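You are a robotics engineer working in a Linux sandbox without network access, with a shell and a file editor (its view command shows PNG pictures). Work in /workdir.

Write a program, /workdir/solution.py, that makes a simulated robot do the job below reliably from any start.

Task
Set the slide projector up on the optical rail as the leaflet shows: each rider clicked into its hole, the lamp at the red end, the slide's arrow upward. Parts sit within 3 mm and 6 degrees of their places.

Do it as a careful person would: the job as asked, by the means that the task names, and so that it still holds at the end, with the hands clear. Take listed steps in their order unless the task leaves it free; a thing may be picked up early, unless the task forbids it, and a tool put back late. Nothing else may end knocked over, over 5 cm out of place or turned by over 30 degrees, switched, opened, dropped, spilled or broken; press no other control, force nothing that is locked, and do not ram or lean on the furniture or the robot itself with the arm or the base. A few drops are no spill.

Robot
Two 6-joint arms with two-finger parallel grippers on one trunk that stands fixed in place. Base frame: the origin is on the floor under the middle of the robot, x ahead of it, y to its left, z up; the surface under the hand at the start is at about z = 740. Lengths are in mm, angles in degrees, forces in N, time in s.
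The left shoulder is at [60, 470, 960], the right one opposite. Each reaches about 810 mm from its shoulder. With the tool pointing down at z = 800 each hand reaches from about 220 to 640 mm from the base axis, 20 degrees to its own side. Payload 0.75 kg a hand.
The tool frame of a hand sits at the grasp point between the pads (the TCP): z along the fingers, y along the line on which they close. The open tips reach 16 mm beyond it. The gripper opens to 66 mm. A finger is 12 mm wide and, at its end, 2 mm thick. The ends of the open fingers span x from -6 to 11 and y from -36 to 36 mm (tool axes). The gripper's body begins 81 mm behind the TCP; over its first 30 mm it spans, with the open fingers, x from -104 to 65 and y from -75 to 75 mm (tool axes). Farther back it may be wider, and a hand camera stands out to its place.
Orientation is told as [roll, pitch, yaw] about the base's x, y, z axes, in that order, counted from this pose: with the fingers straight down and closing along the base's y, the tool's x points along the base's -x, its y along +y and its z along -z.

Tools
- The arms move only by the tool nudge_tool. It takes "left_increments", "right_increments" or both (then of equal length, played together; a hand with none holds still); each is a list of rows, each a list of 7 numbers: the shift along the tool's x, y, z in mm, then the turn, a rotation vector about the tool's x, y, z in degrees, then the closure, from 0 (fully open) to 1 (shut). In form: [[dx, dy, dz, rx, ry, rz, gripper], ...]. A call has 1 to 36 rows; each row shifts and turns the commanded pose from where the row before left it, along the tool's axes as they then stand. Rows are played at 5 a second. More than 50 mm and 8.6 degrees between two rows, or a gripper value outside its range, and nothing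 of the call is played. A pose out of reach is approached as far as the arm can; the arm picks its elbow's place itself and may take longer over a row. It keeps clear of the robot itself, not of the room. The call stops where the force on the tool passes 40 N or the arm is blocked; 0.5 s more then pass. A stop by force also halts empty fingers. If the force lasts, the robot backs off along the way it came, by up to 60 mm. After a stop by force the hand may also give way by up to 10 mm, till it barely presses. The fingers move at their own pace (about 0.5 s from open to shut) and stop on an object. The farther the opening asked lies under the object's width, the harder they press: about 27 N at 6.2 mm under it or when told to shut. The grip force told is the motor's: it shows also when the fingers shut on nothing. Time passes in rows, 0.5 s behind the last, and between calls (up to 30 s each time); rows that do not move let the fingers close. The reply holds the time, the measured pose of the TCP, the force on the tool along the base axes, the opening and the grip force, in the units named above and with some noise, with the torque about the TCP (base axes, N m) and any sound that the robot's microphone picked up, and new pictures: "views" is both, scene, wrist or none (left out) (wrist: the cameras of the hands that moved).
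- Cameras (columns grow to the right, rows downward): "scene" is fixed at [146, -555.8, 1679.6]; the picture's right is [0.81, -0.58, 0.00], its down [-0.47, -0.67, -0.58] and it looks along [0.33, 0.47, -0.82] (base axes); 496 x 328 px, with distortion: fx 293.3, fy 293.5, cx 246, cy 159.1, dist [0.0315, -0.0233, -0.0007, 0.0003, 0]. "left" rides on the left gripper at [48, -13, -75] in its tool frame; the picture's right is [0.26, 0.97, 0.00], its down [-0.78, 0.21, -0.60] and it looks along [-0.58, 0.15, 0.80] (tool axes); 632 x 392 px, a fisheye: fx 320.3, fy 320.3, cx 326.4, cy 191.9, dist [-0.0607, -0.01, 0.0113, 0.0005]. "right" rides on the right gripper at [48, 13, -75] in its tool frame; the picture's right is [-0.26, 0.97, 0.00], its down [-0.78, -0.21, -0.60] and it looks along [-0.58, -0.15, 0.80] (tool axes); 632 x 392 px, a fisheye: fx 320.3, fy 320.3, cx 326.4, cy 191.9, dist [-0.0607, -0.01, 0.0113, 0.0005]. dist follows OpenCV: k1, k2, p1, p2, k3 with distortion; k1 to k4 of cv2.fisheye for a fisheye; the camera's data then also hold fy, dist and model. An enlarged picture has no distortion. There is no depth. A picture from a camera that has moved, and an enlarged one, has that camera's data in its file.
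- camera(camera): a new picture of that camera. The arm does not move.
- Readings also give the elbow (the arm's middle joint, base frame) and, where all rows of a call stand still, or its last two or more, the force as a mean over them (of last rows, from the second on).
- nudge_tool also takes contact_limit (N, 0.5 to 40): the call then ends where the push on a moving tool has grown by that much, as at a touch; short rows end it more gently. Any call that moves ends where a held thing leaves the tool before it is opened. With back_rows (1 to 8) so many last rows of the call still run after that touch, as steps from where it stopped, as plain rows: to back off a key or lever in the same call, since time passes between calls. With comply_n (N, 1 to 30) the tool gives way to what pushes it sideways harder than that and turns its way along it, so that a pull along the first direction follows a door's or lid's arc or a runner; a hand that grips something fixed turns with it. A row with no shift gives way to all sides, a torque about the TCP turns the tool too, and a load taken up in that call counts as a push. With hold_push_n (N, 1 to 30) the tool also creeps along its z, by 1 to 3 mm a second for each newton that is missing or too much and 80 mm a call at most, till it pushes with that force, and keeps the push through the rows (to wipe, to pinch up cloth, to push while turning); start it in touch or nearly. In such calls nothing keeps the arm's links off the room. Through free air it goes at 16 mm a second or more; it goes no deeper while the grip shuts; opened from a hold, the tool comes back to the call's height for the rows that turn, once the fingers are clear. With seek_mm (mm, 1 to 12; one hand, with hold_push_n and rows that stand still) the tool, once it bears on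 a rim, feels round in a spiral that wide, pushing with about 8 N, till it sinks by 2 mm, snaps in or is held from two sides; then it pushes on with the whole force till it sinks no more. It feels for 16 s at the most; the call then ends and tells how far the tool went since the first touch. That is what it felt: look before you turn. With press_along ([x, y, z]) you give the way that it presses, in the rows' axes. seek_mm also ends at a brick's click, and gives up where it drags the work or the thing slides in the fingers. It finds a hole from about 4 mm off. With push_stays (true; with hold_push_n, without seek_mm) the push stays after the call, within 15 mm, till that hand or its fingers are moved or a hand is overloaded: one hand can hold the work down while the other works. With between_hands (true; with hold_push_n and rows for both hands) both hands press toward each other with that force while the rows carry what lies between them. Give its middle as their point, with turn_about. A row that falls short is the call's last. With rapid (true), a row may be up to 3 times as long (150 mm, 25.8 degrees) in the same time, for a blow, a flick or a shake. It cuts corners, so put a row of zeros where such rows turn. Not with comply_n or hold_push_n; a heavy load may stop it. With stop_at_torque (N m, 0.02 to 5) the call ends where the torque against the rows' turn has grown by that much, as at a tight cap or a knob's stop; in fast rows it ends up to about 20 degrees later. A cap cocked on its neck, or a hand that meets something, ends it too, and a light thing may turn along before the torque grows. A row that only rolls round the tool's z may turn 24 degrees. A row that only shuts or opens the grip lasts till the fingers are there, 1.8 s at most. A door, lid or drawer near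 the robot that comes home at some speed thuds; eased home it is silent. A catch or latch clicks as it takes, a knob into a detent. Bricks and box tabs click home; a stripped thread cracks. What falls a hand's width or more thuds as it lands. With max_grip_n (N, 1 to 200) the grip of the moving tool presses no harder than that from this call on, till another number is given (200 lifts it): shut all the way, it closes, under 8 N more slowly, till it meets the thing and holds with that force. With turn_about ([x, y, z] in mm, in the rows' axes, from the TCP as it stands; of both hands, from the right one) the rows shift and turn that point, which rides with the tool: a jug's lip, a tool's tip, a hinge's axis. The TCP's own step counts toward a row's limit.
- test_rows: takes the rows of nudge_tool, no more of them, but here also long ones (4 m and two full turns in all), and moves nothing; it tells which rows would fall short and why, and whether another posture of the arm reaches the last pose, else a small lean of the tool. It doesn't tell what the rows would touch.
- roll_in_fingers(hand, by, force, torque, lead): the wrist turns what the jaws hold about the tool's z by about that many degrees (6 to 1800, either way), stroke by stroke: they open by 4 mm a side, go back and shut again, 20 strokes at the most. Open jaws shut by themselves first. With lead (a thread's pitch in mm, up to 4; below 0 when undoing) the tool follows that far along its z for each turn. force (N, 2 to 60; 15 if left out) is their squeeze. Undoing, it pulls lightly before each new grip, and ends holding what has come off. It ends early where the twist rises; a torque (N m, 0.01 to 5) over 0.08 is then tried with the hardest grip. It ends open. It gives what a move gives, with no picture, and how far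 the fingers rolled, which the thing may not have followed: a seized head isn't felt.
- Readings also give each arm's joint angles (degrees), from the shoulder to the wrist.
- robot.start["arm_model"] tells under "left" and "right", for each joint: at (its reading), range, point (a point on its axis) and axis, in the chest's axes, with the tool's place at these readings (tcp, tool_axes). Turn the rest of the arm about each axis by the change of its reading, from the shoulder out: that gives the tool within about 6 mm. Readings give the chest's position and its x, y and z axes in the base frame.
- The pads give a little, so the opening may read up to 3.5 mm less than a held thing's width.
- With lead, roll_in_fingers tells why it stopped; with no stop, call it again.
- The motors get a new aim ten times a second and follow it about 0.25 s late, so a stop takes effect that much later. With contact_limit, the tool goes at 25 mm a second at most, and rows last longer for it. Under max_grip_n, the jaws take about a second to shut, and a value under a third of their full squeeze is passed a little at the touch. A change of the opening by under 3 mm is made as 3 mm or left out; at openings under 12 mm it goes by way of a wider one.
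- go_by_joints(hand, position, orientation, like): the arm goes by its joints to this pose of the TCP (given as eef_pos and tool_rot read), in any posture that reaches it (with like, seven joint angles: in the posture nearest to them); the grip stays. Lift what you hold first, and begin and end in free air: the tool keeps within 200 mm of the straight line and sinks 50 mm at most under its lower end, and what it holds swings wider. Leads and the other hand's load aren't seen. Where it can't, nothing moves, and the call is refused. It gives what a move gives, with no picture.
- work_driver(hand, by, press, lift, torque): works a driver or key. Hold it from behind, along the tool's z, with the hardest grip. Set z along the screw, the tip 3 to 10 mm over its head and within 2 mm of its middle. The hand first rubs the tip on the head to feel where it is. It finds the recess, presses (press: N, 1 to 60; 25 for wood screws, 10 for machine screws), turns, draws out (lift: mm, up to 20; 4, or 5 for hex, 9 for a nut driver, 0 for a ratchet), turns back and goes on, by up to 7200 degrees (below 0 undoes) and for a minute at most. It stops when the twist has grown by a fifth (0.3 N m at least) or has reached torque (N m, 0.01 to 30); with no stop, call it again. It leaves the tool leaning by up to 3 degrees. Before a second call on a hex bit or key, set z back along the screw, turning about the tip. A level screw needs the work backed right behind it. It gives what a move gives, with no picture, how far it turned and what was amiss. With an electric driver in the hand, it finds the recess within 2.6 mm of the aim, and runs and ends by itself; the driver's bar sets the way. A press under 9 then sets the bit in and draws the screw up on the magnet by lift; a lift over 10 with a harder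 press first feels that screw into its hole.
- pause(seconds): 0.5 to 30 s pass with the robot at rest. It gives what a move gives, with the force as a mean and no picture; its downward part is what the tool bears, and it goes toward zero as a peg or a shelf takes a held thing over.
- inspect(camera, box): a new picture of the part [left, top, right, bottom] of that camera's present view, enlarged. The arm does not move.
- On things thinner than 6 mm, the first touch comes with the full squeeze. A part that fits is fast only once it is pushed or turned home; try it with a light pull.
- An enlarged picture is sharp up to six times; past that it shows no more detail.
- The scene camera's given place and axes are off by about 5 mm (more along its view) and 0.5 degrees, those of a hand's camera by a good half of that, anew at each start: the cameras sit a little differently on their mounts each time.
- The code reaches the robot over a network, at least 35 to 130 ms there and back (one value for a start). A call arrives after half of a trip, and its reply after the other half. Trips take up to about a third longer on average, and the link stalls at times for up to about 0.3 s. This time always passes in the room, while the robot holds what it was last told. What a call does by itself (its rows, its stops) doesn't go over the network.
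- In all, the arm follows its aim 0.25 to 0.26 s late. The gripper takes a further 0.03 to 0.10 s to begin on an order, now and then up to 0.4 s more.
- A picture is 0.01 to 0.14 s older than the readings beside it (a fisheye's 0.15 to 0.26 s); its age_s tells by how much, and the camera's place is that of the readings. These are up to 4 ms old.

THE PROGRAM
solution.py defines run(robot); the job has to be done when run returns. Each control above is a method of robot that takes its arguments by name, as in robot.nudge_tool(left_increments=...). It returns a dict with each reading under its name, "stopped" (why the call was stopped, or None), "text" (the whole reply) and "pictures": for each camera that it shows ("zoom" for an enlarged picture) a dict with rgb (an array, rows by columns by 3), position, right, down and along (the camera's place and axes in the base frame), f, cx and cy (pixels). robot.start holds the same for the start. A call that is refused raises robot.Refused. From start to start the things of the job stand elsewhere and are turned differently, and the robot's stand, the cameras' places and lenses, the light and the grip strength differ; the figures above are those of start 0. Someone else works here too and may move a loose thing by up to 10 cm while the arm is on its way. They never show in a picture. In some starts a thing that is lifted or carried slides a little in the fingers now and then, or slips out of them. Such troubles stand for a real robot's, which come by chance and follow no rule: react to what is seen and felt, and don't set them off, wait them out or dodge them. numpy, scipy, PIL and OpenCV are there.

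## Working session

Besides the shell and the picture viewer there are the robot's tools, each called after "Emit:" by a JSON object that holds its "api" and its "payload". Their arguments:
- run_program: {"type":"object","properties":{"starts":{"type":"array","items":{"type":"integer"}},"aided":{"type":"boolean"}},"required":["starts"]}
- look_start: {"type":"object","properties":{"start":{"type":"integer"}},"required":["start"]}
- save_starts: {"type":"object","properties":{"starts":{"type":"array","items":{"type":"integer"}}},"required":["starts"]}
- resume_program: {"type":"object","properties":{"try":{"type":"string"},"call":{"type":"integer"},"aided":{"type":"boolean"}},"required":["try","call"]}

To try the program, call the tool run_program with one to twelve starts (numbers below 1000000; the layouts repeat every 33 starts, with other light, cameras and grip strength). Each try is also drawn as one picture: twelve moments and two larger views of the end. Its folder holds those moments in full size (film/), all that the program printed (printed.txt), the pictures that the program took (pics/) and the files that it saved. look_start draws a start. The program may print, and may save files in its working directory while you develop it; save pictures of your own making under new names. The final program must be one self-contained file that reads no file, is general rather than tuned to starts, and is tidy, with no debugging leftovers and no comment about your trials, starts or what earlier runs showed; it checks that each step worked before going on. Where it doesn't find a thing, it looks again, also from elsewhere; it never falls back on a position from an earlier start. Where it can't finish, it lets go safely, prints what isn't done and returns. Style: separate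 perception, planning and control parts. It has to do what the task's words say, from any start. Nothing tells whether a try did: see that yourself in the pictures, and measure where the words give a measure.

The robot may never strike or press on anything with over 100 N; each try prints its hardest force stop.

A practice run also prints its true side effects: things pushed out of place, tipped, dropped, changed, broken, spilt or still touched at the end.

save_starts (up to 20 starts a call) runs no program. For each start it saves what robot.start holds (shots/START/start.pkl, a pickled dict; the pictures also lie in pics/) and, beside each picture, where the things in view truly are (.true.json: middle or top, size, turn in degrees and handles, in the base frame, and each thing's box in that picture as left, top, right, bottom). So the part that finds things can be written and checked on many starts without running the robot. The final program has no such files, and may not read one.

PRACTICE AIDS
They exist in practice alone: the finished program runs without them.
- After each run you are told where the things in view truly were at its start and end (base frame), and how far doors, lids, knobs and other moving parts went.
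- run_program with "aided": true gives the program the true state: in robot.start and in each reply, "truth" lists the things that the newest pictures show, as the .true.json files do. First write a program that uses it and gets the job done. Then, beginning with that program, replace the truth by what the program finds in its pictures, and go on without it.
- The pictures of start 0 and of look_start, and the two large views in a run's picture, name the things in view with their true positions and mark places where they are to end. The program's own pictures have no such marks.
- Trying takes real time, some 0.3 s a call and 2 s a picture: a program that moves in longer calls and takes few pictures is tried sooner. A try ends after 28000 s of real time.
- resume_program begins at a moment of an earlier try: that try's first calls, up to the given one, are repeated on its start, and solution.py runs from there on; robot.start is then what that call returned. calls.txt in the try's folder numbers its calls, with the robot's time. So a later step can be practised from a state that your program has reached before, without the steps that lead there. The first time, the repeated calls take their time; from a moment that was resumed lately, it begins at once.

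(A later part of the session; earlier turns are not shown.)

Emit:
{"api": "run_program", "payload": {"starts": [268,269,270,271,272,273,274,275,276,277,278,279]}}

```text
start 268: the program ran to its end; ended at 915 s after 620 calls; force stops 0; side effects: none; picture: runs/036_start268/film.png
truly, at the start (base frame, mm): optical rail middle [429.0, -72.0, 757.0], turned 12.0 degrees; green lamp house middle [536.0, 461.0, 767.0], turned -13.0 degrees; black mount holder middle [553.0, 217.0, 787.0], turned -90.0 degrees; black mount holder middle [553.0, 292.0, 787.0], turned -90.0 degrees; black mount holder middle [585.0, -323.0, 787.0], turned -93.0 degrees; white screen middle [563.0, -477.0, 805.0], turned -93.0 degrees; yellow filter middle [553.0, 372.0, 774.0], turned -90.0 degrees; blue condenser lens middle [388.0, -469.0, 774.0], turned -93.0 degrees; orange arrow slide middle [392.0, -389.0, 774.0], turned -93.0 degrees; red projection lens middle [542.0, -396.0, 774.0], turned -93.0 degrees; grey rider middle [301.0, 157.0, 763.0], turned 112.0 degrees; grey rider middle [401.0, 175.0, 768.0], turned 115.0 degrees; grey rider middle [306.0, 271.0, 768.0], turned -54.0 degrees; grey rider middle [335.0, -334.0, 768.0], turned 39.0 degrees; grey rider middle [460.0, -277.0, 768.0], turned 57.0 degrees; left optics parts board middle [453.0, 292.0, 753.0], turned -90.0 degrees
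truly, at the end (base frame, mm): optical rail middle [424.0, -72.0, 757.0], turned -90.0 degrees; green lamp house middle [425.0, 61.0, 826.0], turned -91.0 degrees; black mount holder middle [424.0, -54.0, 818.0], turned -90.0 degrees; black mount holder middle [424.0, -3.0, 818.0], turned -91.0 degrees; black mount holder middle [424.0, -117.0, 818.0], turned -91.0 degrees; white screen middle [423.0, -216.0, 836.0], turned -91.0 degrees; yellow filter middle [425.0, 41.0, 847.0], turned -91.0 degrees; blue condenser lens middle [425.0, -2.0, 847.0], turned -91.0 degrees; orange arrow slide middle [424.0, -54.0, 847.0], turned -90.0 degrees; red projection lens middle [425.0, -116.0, 847.0], turned -91.0 degrees; grey rider middle [424.0, -55.0, 781.0], turned 90.0 degrees; grey rider middle [425.0, 62.0, 781.0], turned 89.0 degrees; grey rider middle [424.0, -3.0, 781.0], turned 90.0 degrees; grey rider middle [423.0, -216.0, 781.0], turned 89.0 degrees; grey rider middle [423.0, -117.0, 781.0], turned 90.0 degrees; right optics parts board middle [482.0, -392.0, 753.0], turned -93.0 degrees
The projector is set up.
troubles 0 calls 620

start 269: the program ran to its end; ended at 910 s after 657 calls; force stops 0; side effects: none; picture: runs/036_start269/film.png
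truly, at the start (base frame, mm): optical rail middle [425.0, 4.0, 757.0], turned -91.0 degrees; green lamp house middle [357.0, 420.0, 784.0], turned -90.0 degrees; black mount holder middle [537.0, 299.0, 787.0], turned -97.0 degrees; black mount holder middle [547.0, 374.0, 787.0], turned -97.0 degrees; black mount holder middle [553.0, -227.0, 787.0], turned -90.0 degrees; white screen middle [538.0, -382.0, 805.0], turned -90.0 degrees; yellow filter middle [557.0, 453.0, 774.0], turned -97.0 degrees; blue condenser lens middle [363.0, -382.0, 774.0], turned -90.0 degrees; orange arrow slide middle [363.0, -302.0, 774.0], turned -90.0 degrees; red projection lens middle [513.0, -302.0, 774.0], turned -90.0 degrees; grey rider middle [302.0, 158.0, 759.0], turned -51.0 degrees; grey rider middle [383.0, 302.0, 768.0], turned -85.0 degrees; grey rider middle [309.0, 350.0, 768.0], turned -14.0 degrees; grey rider middle [289.0, -130.0, 759.0], turned 99.0 degrees; grey rider middle [454.0, -245.0, 768.0], turned -101.0 degrees; left optics parts board middle [448.0, 386.0, 753.0], turned -97.0 degrees
truly, at the end (base frame, mm): optical rail middle [360.0, -7.0, 757.0], turned -90.0 degrees; green lamp house middle [359.0, 126.0, 826.0], turned -91.0 degrees; black mount holder middle [360.0, 63.0, 818.0], turned -90.0 degrees; black mount holder middle [361.0, 10.0, 818.0], turned -90.0 degrees; black mount holder middle [361.0, -53.0, 818.0], turned -90.0 degrees; white screen middle [361.0, -151.0, 836.0], turned -90.0 degrees; yellow filter middle [359.0, 107.0, 847.0], turned -91.0 degrees; blue condenser lens middle [360.0, 64.0, 847.0], turned -90.0 degrees; orange arrow slide middle [361.0, 10.0, 847.0], turned -90.0 degrees; red projection lens middle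 [361.0, -53.0, 847.0], turned -90.0 degrees; grey rider middle [360.0, 10.0, 781.0], turned -89.0 degrees; grey rider middle [360.0, 127.0, 781.0], turned -90.0 degrees; grey rider middle [360.0, 62.0, 781.0], turned -89.0 degrees; grey rider middle [361.0, -151.0, 781.0], turned 89.0 degrees; grey rider middle [361.0, -53.0, 781.0], turned -90.0 degrees; left optics parts board middle [451.0, 386.0, 753.0], turned -98.0 degrees
The projector is set up.
troubles 0 calls 657

start 270: the program ran to its end; ended at 911 s after 663 calls; force stops 1, the hardest at 44 N; side effects: none; picture: runs/036_start270/film.png
truly, at the start (base frame, mm): optical rail middle [551.0, -36.0, 757.0], turned -100.0 degrees; green lamp house middle [474.0, 403.0, 795.0], turned -150.0 degrees; black mount holder middle [579.0, 216.0, 787.0], turned -93.0 degrees; black mount holder middle [582.0, 291.0, 787.0], turned -93.0 degrees; black mount holder middle [600.0, -291.0, 787.0], turned -92.0 degrees; white screen middle [580.0, -446.0, 805.0], turned -92.0 degrees; yellow filter middle [586.0, 371.0, 774.0], turned -93.0 degrees; blue condenser lens middle [406.0, -441.0, 774.0], turned -92.0 degrees; orange arrow slide middle [408.0, -361.0, 774.0], turned -92.0 degrees; red projection lens middle [558.0, -365.0, 774.0], turned -92.0 degrees; grey rider middle [323.0, 197.0, 765.0], turned 85.0 degrees; grey rider middle [509.0, 240.0, 768.0], turned 19.0 degrees; grey rider middle [423.0, 293.0, 768.0], turned 3.0 degrees; grey rider middle [403.0, -189.0, 759.0], turned -16.0 degrees; grey rider middle [521.0, -292.0, 768.0], turned -74.0 degrees; left optics parts board middle [483.0, 295.0, 753.0], turned -93.0 degrees
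truly, at the end (base frame, mm): optical rail middle [399.0, -82.0, 757.0], turned -90.0 degrees; green lamp house middle [400.0, 51.0, 826.0], turned -91.0 degrees; black mount holder middle [399.0, -13.0, 818.0], turned -90.0 degrees; black mount holder middle [399.0, -65.0, 818.0], turned -91.0 degrees; black mount holder middle [399.0, -128.0, 818.0], turned -90.0 degrees; white screen middle [398.0, -226.0, 836.0], turned -90.0 degrees; yellow filter middle [399.0, 31.0, 849.0], turned -91.0 degrees; blue condenser lens middle [399.0, -12.0, 847.0], turned -90.0 degrees; orange arrow slide middle [400.0, -65.0, 847.0], turned -91.0 degrees; red projection lens middle [399.0, -128.0, 847.0], turned -90.0 degrees; grey rider middle [399.0, -13.0, 781.0], turned -90.0 degrees; grey rider middle [400.0, 52.0, 781.0], turned -90.0 degrees; grey rider middle [398.0, -226.0, 781.0], turned 90.0 degrees; grey rider middle [399.0, -128.0, 781.0], turned -90.0 degrees; right optics parts board middle [499.0, -363.0, 753.0], turned -91.0 degrees; left optics parts board middle [486.0, 295.0, 753.0], turned -93.0 degrees
Trying again: the right arm fell short of its aim: stopped in row 4 (right hand): the force on the tool passed its limit at 44 N (the readings are from after the stop); the commanded pose is now the measured one.
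The projector is set up.
troubles 1 calls 663

start 271: the program ran to its end; ended at 965 s after 700 calls; force stops 0; side effects: none; picture: runs/036_start271/film.png
truly, at the start (base frame, mm): optical rail middle [504.0, -81.0, 757.0], turned -69.0 degrees; green lamp house middle [396.0, 420.0, 771.0], turned 90.0 degrees; black mount holder middle [574.0, 188.0, 787.0], turned -90.0 degrees; black mount holder middle [574.0, 263.0, 787.0], turned -90.0 degrees; black mount holder middle [603.0, -327.0, 787.0], turned -90.0 degrees; white screen middle [588.0, -482.0, 805.0], turned -90.0 degrees; yellow filter middle [574.0, 343.0, 774.0], turned -90.0 degrees; blue condenser lens middle [413.0, -482.0, 774.0], turned -90.0 degrees; orange arrow slide middle [413.0, -402.0, 774.0], turned -90.0 degrees; red projection lens middle [563.0, -402.0, 774.0], turned -90.0 degrees; grey rider middle [350.0, 69.0, 759.0], turned -154.0 degrees; grey rider middle [418.0, 162.0, 768.0], turned 14.0 degrees; grey rider middle [324.0, 272.0, 768.0], turned -15.0 degrees; grey rider middle [331.0, -304.0, 763.0], turned -76.0 degrees; grey rider middle [518.0, -328.0, 768.0], turned -60.0 degrees; left optics parts board middle [474.0, 263.0, 753.0], turned -90.0 degrees
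truly, at the end (base frame, mm): optical rail middle [397.0, -125.0, 757.0], turned -89.0 degrees; green lamp house middle [395.0, 9.0, 826.0], turned -90.0 degrees; black mount holder middle [397.0, -107.0, 818.0], turned -89.0 degrees; black mount holder middle [397.0, -55.0, 818.0], turned -90.0 degrees; black mount holder middle [397.0, -170.0, 818.0], turned -90.0 degrees; white screen middle [398.0, -268.0, 837.0], turned -89.0 degrees; yellow filter middle [395.0, -10.0, 847.0], turned -90.0 degrees; blue condenser lens middle [397.0, -55.0, 847.0], turned -89.0 degrees; orange arrow slide middle [397.0, -107.0, 847.0], turned -89.0 degrees; red projection lens middle [397.0, -170.0, 847.0], turned -89.0 degrees; grey rider middle [396.0, 10.0, 781.0], turned -90.0 degrees; grey rider middle [396.0, -55.0, 781.0], turned 90.0 degrees; grey rider middle [397.0, -107.0, 781.0], turned 91.0 degrees; grey rider middle [398.0, -268.0, 782.0], turned -90.0 degrees; grey rider middle [397.0, -170.0, 781.0], turned -90.0 degrees; right optics parts board middle [506.0, -401.0, 753.0], turned -91.0 degrees
The projector is set up.
troubles 0 calls 700

start 272: the program ran to its end; ended at 942 s after 679 calls; force stops 0; side effects: none; picture: runs/036_start272/film.png
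truly, at the start (base frame, mm): optical rail middle [478.0, -2.0, 757.0], turned 162.0 degrees; green lamp house middle [342.0, 522.0, 767.0], turned 88.0 degrees; black mount holder middle [589.0, 235.0, 787.0], turned -93.0 degrees; black mount holder middle [593.0, 310.0, 787.0], turned -93.0 degrees; black mount holder middle [603.0, -277.0, 787.0], turned -90.0 degrees; white screen middle [588.0, -432.0, 805.0], turned -90.0 degrees; yellow filter middle [597.0, 390.0, 774.0], turned -93.0 degrees; blue condenser lens middle [413.0, -432.0, 774.0], turned -90.0 degrees; orange arrow slide middle [413.0, -352.0, 774.0], turned -90.0 degrees; red projection lens middle [563.0, -352.0, 774.0], turned -90.0 degrees; grey rider middle [337.0, 185.0, 759.0], turned 74.0 degrees; grey rider middle [499.0, 239.0, 768.0], turned 98.0 degrees; grey rider middle [425.0, 313.0, 768.0], turned 36.0 degrees; grey rider middle [449.0, -249.0, 768.0], turned 21.0 degrees; grey rider middle [567.0, -231.0, 768.0], turned -74.0 degrees; left optics parts board middle [493.0, 315.0, 753.0], turned -93.0 degrees
truly, at the end (base frame, mm): optical rail middle [393.0, -70.0, 757.0], turned -92.0 degrees; green lamp house middle [399.0, 65.0, 826.0], turned -92.0 degrees; black mount holder middle [393.0, -52.0, 818.0], turned -93.0 degrees; black mount holder middle [396.0, 0.0, 818.0], turned -93.0 degrees; black mount holder middle [390.0, -115.0, 818.0], turned -93.0 degrees; white screen middle [387.0, -212.0, 836.0], turned -92.0 degrees; yellow filter middle [397.0, 45.0, 848.0], turned -93.0 degrees; blue condenser lens middle [396.0, 0.0, 847.0], turned -93.0 degrees; orange arrow slide middle [393.0, -52.0, 847.0], turned -93.0 degrees; red projection lens middle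 [390.0, -115.0, 847.0], turned -93.0 degrees; grey rider middle [396.0, 0.0, 781.0], turned 88.0 degrees; grey rider middle [398.0, 65.0, 781.0], turned 88.0 degrees; grey rider middle [393.0, -52.0, 781.0], turned 88.0 degrees; grey rider middle [386.0, -213.0, 781.0], turned 88.0 degrees; grey rider middle [391.0, -115.0, 781.0], turned -93.0 degrees; right optics parts board middle [506.0, -351.0, 753.0], turned -91.0 degrees
The projector is set up.
troubles 0 calls 679

start 273: the program ran to its end; ended at 881 s after 651 calls; force stops 0; side effects: none; picture: runs/036_start273/film.png
truly, at the start (base frame, mm): optical rail middle [465.0, -39.0, 757.0], turned -88.0 degrees; green lamp house middle [307.0, 558.0, 767.0], turned 132.0 degrees; black mount holder middle [553.0, 217.0, 787.0], turned -90.0 degrees; black mount holder middle [553.0, 292.0, 787.0], turned -90.0 degrees; black mount holder middle [553.0, -277.0, 787.0], turned -90.0 degrees; white screen middle [538.0, -432.0, 805.0], turned -90.0 degrees; yellow filter middle [553.0, 372.0, 774.0], turned -90.0 degrees; blue condenser lens middle [363.0, -432.0, 774.0], turned -90.0 degrees; orange arrow slide middle [363.0, -352.0, 774.0], turned -90.0 degrees; red projection lens middle [513.0, -352.0, 774.0], turned -90.0 degrees; grey rider middle [319.0, 145.0, 763.0], turned 161.0 degrees; grey rider middle [475.0, 186.0, 768.0], turned 89.0 degrees; grey rider middle [400.0, 269.0, 768.0], turned -115.0 degrees; grey rider middle [298.0, -285.0, 768.0], turned -147.0 degrees; grey rider middle [474.0, -298.0, 768.0], turned 168.0 degrees; left optics parts board middle [453.0, 292.0, 753.0], turned -90.0 degrees
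truly, at the end (base frame, mm): optical rail middle [355.0, -77.0, 757.0], turned -89.0 degrees; green lamp house middle [353.0, 56.0, 826.0], turned -89.0 degrees; black mount holder middle [354.0, -59.0, 818.0], turned -89.0 degrees; black mount holder middle [354.0, -7.0, 818.0], turned -90.0 degrees; black mount holder middle [355.0, -122.0, 818.0], turned -90.0 degrees; white screen middle [356.0, -220.0, 836.0], turned -90.0 degrees; yellow filter middle [354.0, 37.0, 848.0], turned -89.0 degrees; blue condenser lens middle [354.0, -7.0, 847.0], turned -90.0 degrees; orange arrow slide middle [354.0, -59.0, 847.0], turned -89.0 degrees; red projection lens middle [355.0, -122.0, 847.0], turned -90.0 degrees; grey rider middle [354.0, -59.0, 781.0], turned 91.0 degrees; grey rider middle [353.0, 58.0, 781.0], turned 91.0 degrees; grey rider middle [354.0, -7.0, 781.0], turned -89.0 degrees; grey rider middle [355.0, -122.0, 781.0], turned -89.0 degrees; grey rider middle [356.0, -220.0, 781.0], turned 90.0 degrees; right optics parts board middle [452.0, -352.0, 753.0], turned -90.0 degrees
The projector is set up.
troubles 0 calls 651

start 274: the program ran to its end; ended at 944 s after 686 calls; force stops 0; side effects: none; picture: runs/036_start274/film.png
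truly, at the start (base frame, mm): optical rail middle [573.0, 23.0, 757.0], turned -92.0 degrees; green lamp house middle [541.0, 466.0, 776.0], turned 77.0 degrees; black mount holder middle [653.0, 267.0, 787.0], turned -90.0 degrees; black mount holder middle [653.0, 342.0, 787.0], turned -90.0 degrees; black mount holder middle [653.0, -227.0, 787.0], turned -90.0 degrees; white screen middle [638.0, -382.0, 805.0], turned -90.0 degrees; yellow filter middle [653.0, 422.0, 774.0], turned -90.0 degrees; blue condenser lens middle [463.0, -382.0, 774.0], turned -90.0 degrees; orange arrow slide middle [463.0, -302.0, 774.0], turned -90.0 degrees; red projection lens middle [613.0, -302.0, 774.0], turned -90.0 degrees; grey rider middle [454.0, 147.0, 759.0], turned -99.0 degrees; grey rider middle [549.0, 288.0, 768.0], turned 137.0 degrees; grey rider middle [480.0, 327.0, 768.0], turned -13.0 degrees; grey rider middle [418.0, -171.0, 763.0], turned 53.0 degrees; grey rider middle [584.0, -231.0, 768.0], turned -75.0 degrees; left optics parts board middle [553.0, 342.0, 753.0], turned -90.0 degrees
truly, at the end (base frame, mm): optical rail middle [460.0, 8.0, 757.0], turned -77.0 degrees; green lamp house middle [430.0, 139.0, 826.0], turned -77.0 degrees; black mount holder middle [456.0, 25.0, 818.0], turned -77.0 degrees; black mount holder middle [444.0, 76.0, 818.0], turned -77.0 degrees; black mount holder middle [470.0, -36.0, 818.0], turned -77.0 degrees; white screen middle [491.0, -132.0, 836.0], turned -77.0 degrees; yellow filter middle [434.0, 119.0, 847.0], turned -77.0 degrees; blue condenser lens middle [444.0, 75.0, 847.0], turned -77.0 degrees; orange arrow slide middle [456.0, 24.0, 847.0], turned -77.0 degrees; red projection lens middle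 [471.0, -36.0, 847.0], turned -77.0 degrees; grey rider middle [430.0, 139.0, 781.0], turned -76.0 degrees; grey rider middle [456.0, 25.0, 781.0], turned 103.0 degrees; grey rider middle [444.0, 76.0, 781.0], turned -76.0 degrees; grey rider middle [470.0, -36.0, 781.0], turned 103.0 degrees; grey rider middle [491.0, -132.0, 781.0], turned -77.0 degrees; left optics parts board middle [554.0, 340.0, 753.0], turned -90.0 degrees
The projector is set up.
troubles 0 calls 686

start 275: the program ran to its end; ended at 984 s after 720 calls; force stops 0; side effects: none; picture: runs/036_start275/film.png
truly, at the start (base frame, mm): optical rail middle [480.0, -29.0, 757.0], turned -92.0 degrees; green lamp house middle [392.0, 431.0, 773.0], turned 90.0 degrees; black mount holder middle [553.0, 217.0, 787.0], turned -90.0 degrees; black mount holder middle [553.0, 292.0, 787.0], turned -90.0 degrees; black mount holder middle [559.0, -319.0, 787.0], turned -93.0 degrees; white screen middle [535.0, -473.0, 805.0], turned -93.0 degrees; yellow filter middle [553.0, 372.0, 774.0], turned -90.0 degrees; blue condenser lens middle [360.0, -464.0, 774.0], turned -93.0 degrees; orange arrow slide middle [365.0, -384.0, 774.0], turned -93.0 degrees; red projection lens middle [515.0, -392.0, 774.0], turned -93.0 degrees; grey rider middle [356.0, 121.0, 759.0], turned 28.0 degrees; grey rider middle [438.0, 237.0, 768.0], turned 66.0 degrees; grey rider middle [320.0, 267.0, 768.0], turned -170.0 degrees; grey rider middle [292.0, -247.0, 763.0], turned -66.0 degrees; grey rider middle [468.0, -283.0, 768.0], turned 74.0 degrees; left optics parts board middle [453.0, 292.0, 753.0], turned -90.0 degrees
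truly, at the end (base frame, mm): optical rail middle [351.0, -98.0, 757.0], turned -90.0 degrees; green lamp house middle [351.0, 36.0, 826.0], turned -90.0 degrees; black mount holder middle [350.0, -80.0, 818.0], turned -90.0 degrees; black mount holder middle [351.0, -28.0, 818.0], turned -90.0 degrees; black mount holder middle [351.0, -143.0, 818.0], turned -90.0 degrees; white screen middle [350.0, -242.0, 836.0], turned -89.0 degrees; yellow filter middle [351.0, 16.0, 847.0], turned -90.0 degrees; blue condenser lens middle [351.0, -28.0, 847.0], turned -90.0 degrees; orange arrow slide middle [351.0, -79.0, 847.0], turned -90.0 degrees; red projection lens middle [351.0, -142.0, 847.0], turned -90.0 degrees; grey rider middle [351.0, 36.0, 781.0], turned 89.0 degrees; grey rider middle [350.0, -81.0, 781.0], turned 90.0 degrees; grey rider middle [351.0, -29.0, 781.0], turned -90.0 degrees; grey rider middle [350.0, -242.0, 781.0], turned 91.0 degrees; grey rider middle [350.0, -144.0, 781.0], turned 90.0 degrees; right optics parts board middle [457.0, -388.0, 753.0], turned -93.0 degrees
Trying again: the rider is not where it was.
The projector is set up.
troubles 1 calls 720

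start 276: the program ran to its end; ended at 1125 s after 774 calls; force stops 0; side effects: none; picture: runs/036_start276/film.png
truly, at the start (base frame, mm): optical rail middle [440.0, -11.0, 757.0], turned -178.0 degrees; green lamp house middle [525.0, 178.0, 771.0], turned -81.0 degrees; black mount holder middle [609.0, 279.0, 787.0], turned -81.0 degrees; black mount holder middle [598.0, 353.0, 787.0], turned -81.0 degrees; black mount holder middle [575.0, -315.0, 787.0], turned -94.0 degrees; white screen middle [550.0, -469.0, 805.0], turned -94.0 degrees; yellow filter middle [585.0, 432.0, 774.0], turned -81.0 degrees; blue condenser lens middle [376.0, -458.0, 774.0], turned -94.0 degrees; orange arrow slide middle [381.0, -378.0, 774.0], turned -94.0 degrees; red projection lens middle [530.0, -387.0, 774.0], turned -94.0 degrees; grey rider middle [370.0, 94.0, 759.0], turned 73.0 degrees; grey rider middle [514.0, 251.0, 768.0], turned -102.0 degrees; grey rider middle [383.0, 304.0, 768.0], turned -81.0 degrees; grey rider middle [316.0, -149.0, 759.0], turned -95.0 degrees; grey rider middle [403.0, -191.0, 759.0], turned 89.0 degrees; left optics parts board middle [499.0, 337.0, 753.0], turned -81.0 degrees
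truly, at the end (base frame, mm): optical rail middle [351.0, -99.0, 757.0], turned -92.0 degrees; green lamp house middle [356.0, 34.0, 826.0], turned -92.0 degrees; black mount holder middle [352.0, -82.0, 818.0], turned -91.0 degrees; black mount holder middle [354.0, -30.0, 818.0], turned -92.0 degrees; black mount holder middle [350.0, -145.0, 818.0], turned -93.0 degrees; white screen middle [347.0, -243.0, 836.0], turned -91.0 degrees; yellow filter middle [355.0, 14.0, 847.0], turned -92.0 degrees; blue condenser lens middle [354.0, -30.0, 847.0], turned -92.0 degrees; orange arrow slide middle [352.0, -82.0, 847.0], turned -91.0 degrees; red projection lens middle [350.0, -145.0, 847.0], turned -93.0 degrees; grey rider middle [352.0, -82.0, 781.0], turned -91.0 degrees; grey rider middle [353.0, -30.0, 781.0], turned -91.0 degrees; grey rider middle [356.0, 35.0, 781.0], turned -92.0 degrees; grey rider middle [347.0, -243.0, 781.0], turned -92.0 degrees; grey rider middle [350.0, -145.0, 781.0], turned 88.0 degrees; right optics parts board middle [466.0, -384.0, 753.0], turned -93.0 degrees
Trying again: the left arm fell short of its aim: stopped in row 7 (left hand): the held thing left the tool; the commanded pose is now the measured one.
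The projector is set up.
troubles 1 calls 774

start 277: the program ran to its end; ended at 880 s after 607 calls; force stops 0; side effects: none; picture: runs/036_start277/film.png
truly, at the start (base frame, mm): optical rail middle [433.0, -127.0, 757.0], turned 141.0 degrees; green lamp house middle [334.0, 321.0, 795.0], turned -114.0 degrees; black mount holder middle [529.0, 147.0, 787.0], turned -88.0 degrees; black mount holder middle [527.0, 222.0, 787.0], turned -88.0 degrees; black mount holder middle [576.0, -421.0, 787.0], turned -91.0 degrees; white screen middle [557.0, -576.0, 805.0], turned -91.0 degrees; yellow filter middle [525.0, 302.0, 774.0], turned -88.0 degrees; blue condenser lens middle [382.0, -573.0, 774.0], turned -91.0 degrees; orange arrow slide middle [384.0, -493.0, 774.0], turned -91.0 degrees; red projection lens middle [534.0, -496.0, 774.0], turned -91.0 degrees; grey rider middle [306.0, 99.0, 765.0], turned -179.0 degrees; grey rider middle [432.0, 100.0, 765.0], turned 3.0 degrees; grey rider middle [352.0, 223.0, 768.0], turned -126.0 degrees; grey rider middle [341.0, -358.0, 763.0], turned 8.0 degrees; grey rider middle [451.0, -374.0, 768.0], turned -124.0 degrees; left optics parts board middle [427.0, 219.0, 753.0], turned -88.0 degrees
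truly, at the end (base frame, mm): optical rail middle [356.0, -111.0, 757.0], turned -97.0 degrees; green lamp house middle [372.0, 21.0, 826.0], turned -97.0 degrees; black mount holder middle [364.0, -42.0, 818.0], turned -96.0 degrees; black mount holder middle [358.0, -94.0, 818.0], turned -97.0 degrees; black mount holder middle [351.0, -156.0, 818.0], turned -97.0 degrees; white screen middle [339.0, -252.0, 836.0], turned -97.0 degrees; yellow filter middle [369.0, 2.0, 847.0], turned -97.0 degrees; blue condenser lens middle [364.0, -42.0, 847.0], turned -96.0 degrees; orange arrow slide middle [357.0, -93.0, 847.0], turned -97.0 degrees; red projection lens middle [351.0, -156.0, 847.0], turned -97.0 degrees; grey rider middle [372.0, 23.0, 781.0], turned -96.0 degrees; grey rider middle [364.0, -42.0, 781.0], turned 84.0 degrees; grey rider middle [358.0, -93.0, 781.0], turned 83.0 degrees; grey rider middle [339.0, -253.0, 781.0], turned 83.0 degrees; grey rider middle [351.0, -156.0, 781.0], turned -96.0 degrees; right optics parts board middle [478.0, -495.0, 753.0], turned -91.0 degrees
The projector is set up.
troubles 0 calls 607

start 278: the program ran to its end; ended at 964 s after 685 calls; force stops 0; side effects: none; picture: runs/036_start278/film.png
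truly, at the start (base frame, mm): optical rail middle [416.0, -43.0, 757.0], turned 139.0 degrees; green lamp house middle [507.0, 575.0, 767.0], turned 113.0 degrees; black mount holder middle [549.0, 229.0, 787.0], turned -89.0 degrees; black mount holder middle [548.0, 304.0, 787.0], turned -89.0 degrees; black mount holder middle [553.0, -277.0, 787.0], turned -90.0 degrees; white screen middle [538.0, -432.0, 805.0], turned -90.0 degrees; yellow filter middle [547.0, 384.0, 774.0], turned -89.0 degrees; blue condenser lens middle [363.0, -432.0, 774.0], turned -90.0 degrees; orange arrow slide middle [363.0, -352.0, 774.0], turned -90.0 degrees; red projection lens middle [513.0, -352.0, 774.0], turned -90.0 degrees; grey rider middle [321.0, 188.0, 768.0], turned 33.0 degrees; grey rider middle [466.0, 187.0, 765.0], turned 1.0 degrees; grey rider middle [293.0, 310.0, 765.0], turned -95.0 degrees; grey rider middle [314.0, -281.0, 768.0], turned -169.0 degrees; grey rider middle [469.0, -240.0, 768.0], turned -95.0 degrees; right optics parts board middle [453.0, -352.0, 753.0], turned -90.0 degrees
truly, at the end (base frame, mm): optical rail middle [355.0, -77.0, 757.0], turned -94.0 degrees; green lamp house middle [365.0, 57.0, 826.0], turned -93.0 degrees; black mount holder middle [357.0, -59.0, 818.0], turned -94.0 degrees; black mount holder middle [360.0, -8.0, 818.0], turned -94.0 degrees; black mount holder middle [352.0, -122.0, 818.0], turned -94.0 degrees; white screen middle [346.0, -220.0, 836.0], turned -93.0 degrees; yellow filter middle [364.0, 37.0, 847.0], turned -93.0 degrees; blue condenser lens middle [360.0, -9.0, 847.0], turned -94.0 degrees; orange arrow slide middle [357.0, -58.0, 847.0], turned -94.0 degrees; red projection lens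 middle [352.0, -122.0, 847.0], turned -94.0 degrees; grey rider middle [365.0, 58.0, 781.0], turned 86.0 degrees; grey rider middle [360.0, -8.0, 781.0], turned 86.0 degrees; grey rider middle [357.0, -59.0, 781.0], turned -94.0 degrees; grey rider middle [346.0, -220.0, 781.0], turned -95.0 degrees; grey rider middle [352.0, -122.0, 781.0], turned -94.0 degrees; right optics parts board middle [456.0, -352.0, 753.0], turned -90.0 degrees
The projector is set up.
troubles 0 calls 685

start 279: the program ran to its end; ended at 882 s after 632 calls; force stops 0; side effects: none; picture: runs/036_start279/film.png
truly, at the start (base frame, mm): optical rail middle [534.0, 7.0, 757.0], turned -171.0 degrees; green lamp house middle [508.0, 472.0, 795.0], turned -82.0 degrees; black mount holder middle [636.0, 305.0, 787.0], turned -93.0 degrees; black mount holder middle [640.0, 380.0, 787.0], turned -93.0 degrees; black mount holder middle [693.0, -263.0, 787.0], turned -92.0 degrees; white screen middle [674.0, -418.0, 805.0], turned -92.0 degrees; yellow filter middle [644.0, 460.0, 774.0], turned -93.0 degrees; blue condenser lens middle [499.0, -413.0, 774.0], turned -92.0 degrees; orange arrow slide middle [501.0, -333.0, 774.0], turned -92.0 degrees; red projection lens middle [651.0, -337.0, 774.0], turned -92.0 degrees; grey rider middle [394.0, 176.0, 759.0], turned 81.0 degrees; grey rider middle [471.0, 320.0, 768.0], turned -170.0 degrees; grey rider middle [372.0, 367.0, 763.0], turned 80.0 degrees; grey rider middle [484.0, -202.0, 763.0], turned 36.0 degrees; grey rider middle [613.0, -266.0, 768.0], turned 31.0 degrees; left optics parts board middle [540.0, 386.0, 753.0], turned -93.0 degrees
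truly, at the end (base frame, mm): optical rail middle [424.0, -47.0, 757.0], turned -92.0 degrees; green lamp house middle [429.0, 86.0, 826.0], turned -93.0 degrees; black mount holder middle [424.0, -30.0, 818.0], turned -93.0 degrees; black mount holder middle [426.0, 22.0, 818.0], turned -92.0 degrees; black mount holder middle [422.0, -93.0, 818.0], turned -92.0 degrees; white screen middle [418.0, -191.0, 836.0], turned -91.0 degrees; yellow filter middle [428.0, 66.0, 847.0], turned -93.0 degrees; blue condenser lens middle [426.0, 22.0, 847.0], turned -92.0 degrees; orange arrow slide middle [424.0, -30.0, 847.0], turned -93.0 degrees; red projection lens middle [422.0, -93.0, 847.0], turned -92.0 degrees; grey rider middle [429.0, 87.0, 781.0], turned 88.0 degrees; grey rider middle [426.0, 22.0, 781.0], turned -92.0 degrees; grey rider middle [424.0, -30.0, 781.0], turned -93.0 degrees; grey rider middle [422.0, -93.0, 781.0], turned 88.0 degrees; grey rider middle [418.0, -191.0, 781.0], turned 87.0 degrees; left optics parts board middle [549.0, 384.0, 753.0], turned -93.0 degrees
The projector is set up.
troubles 0 calls 632
```

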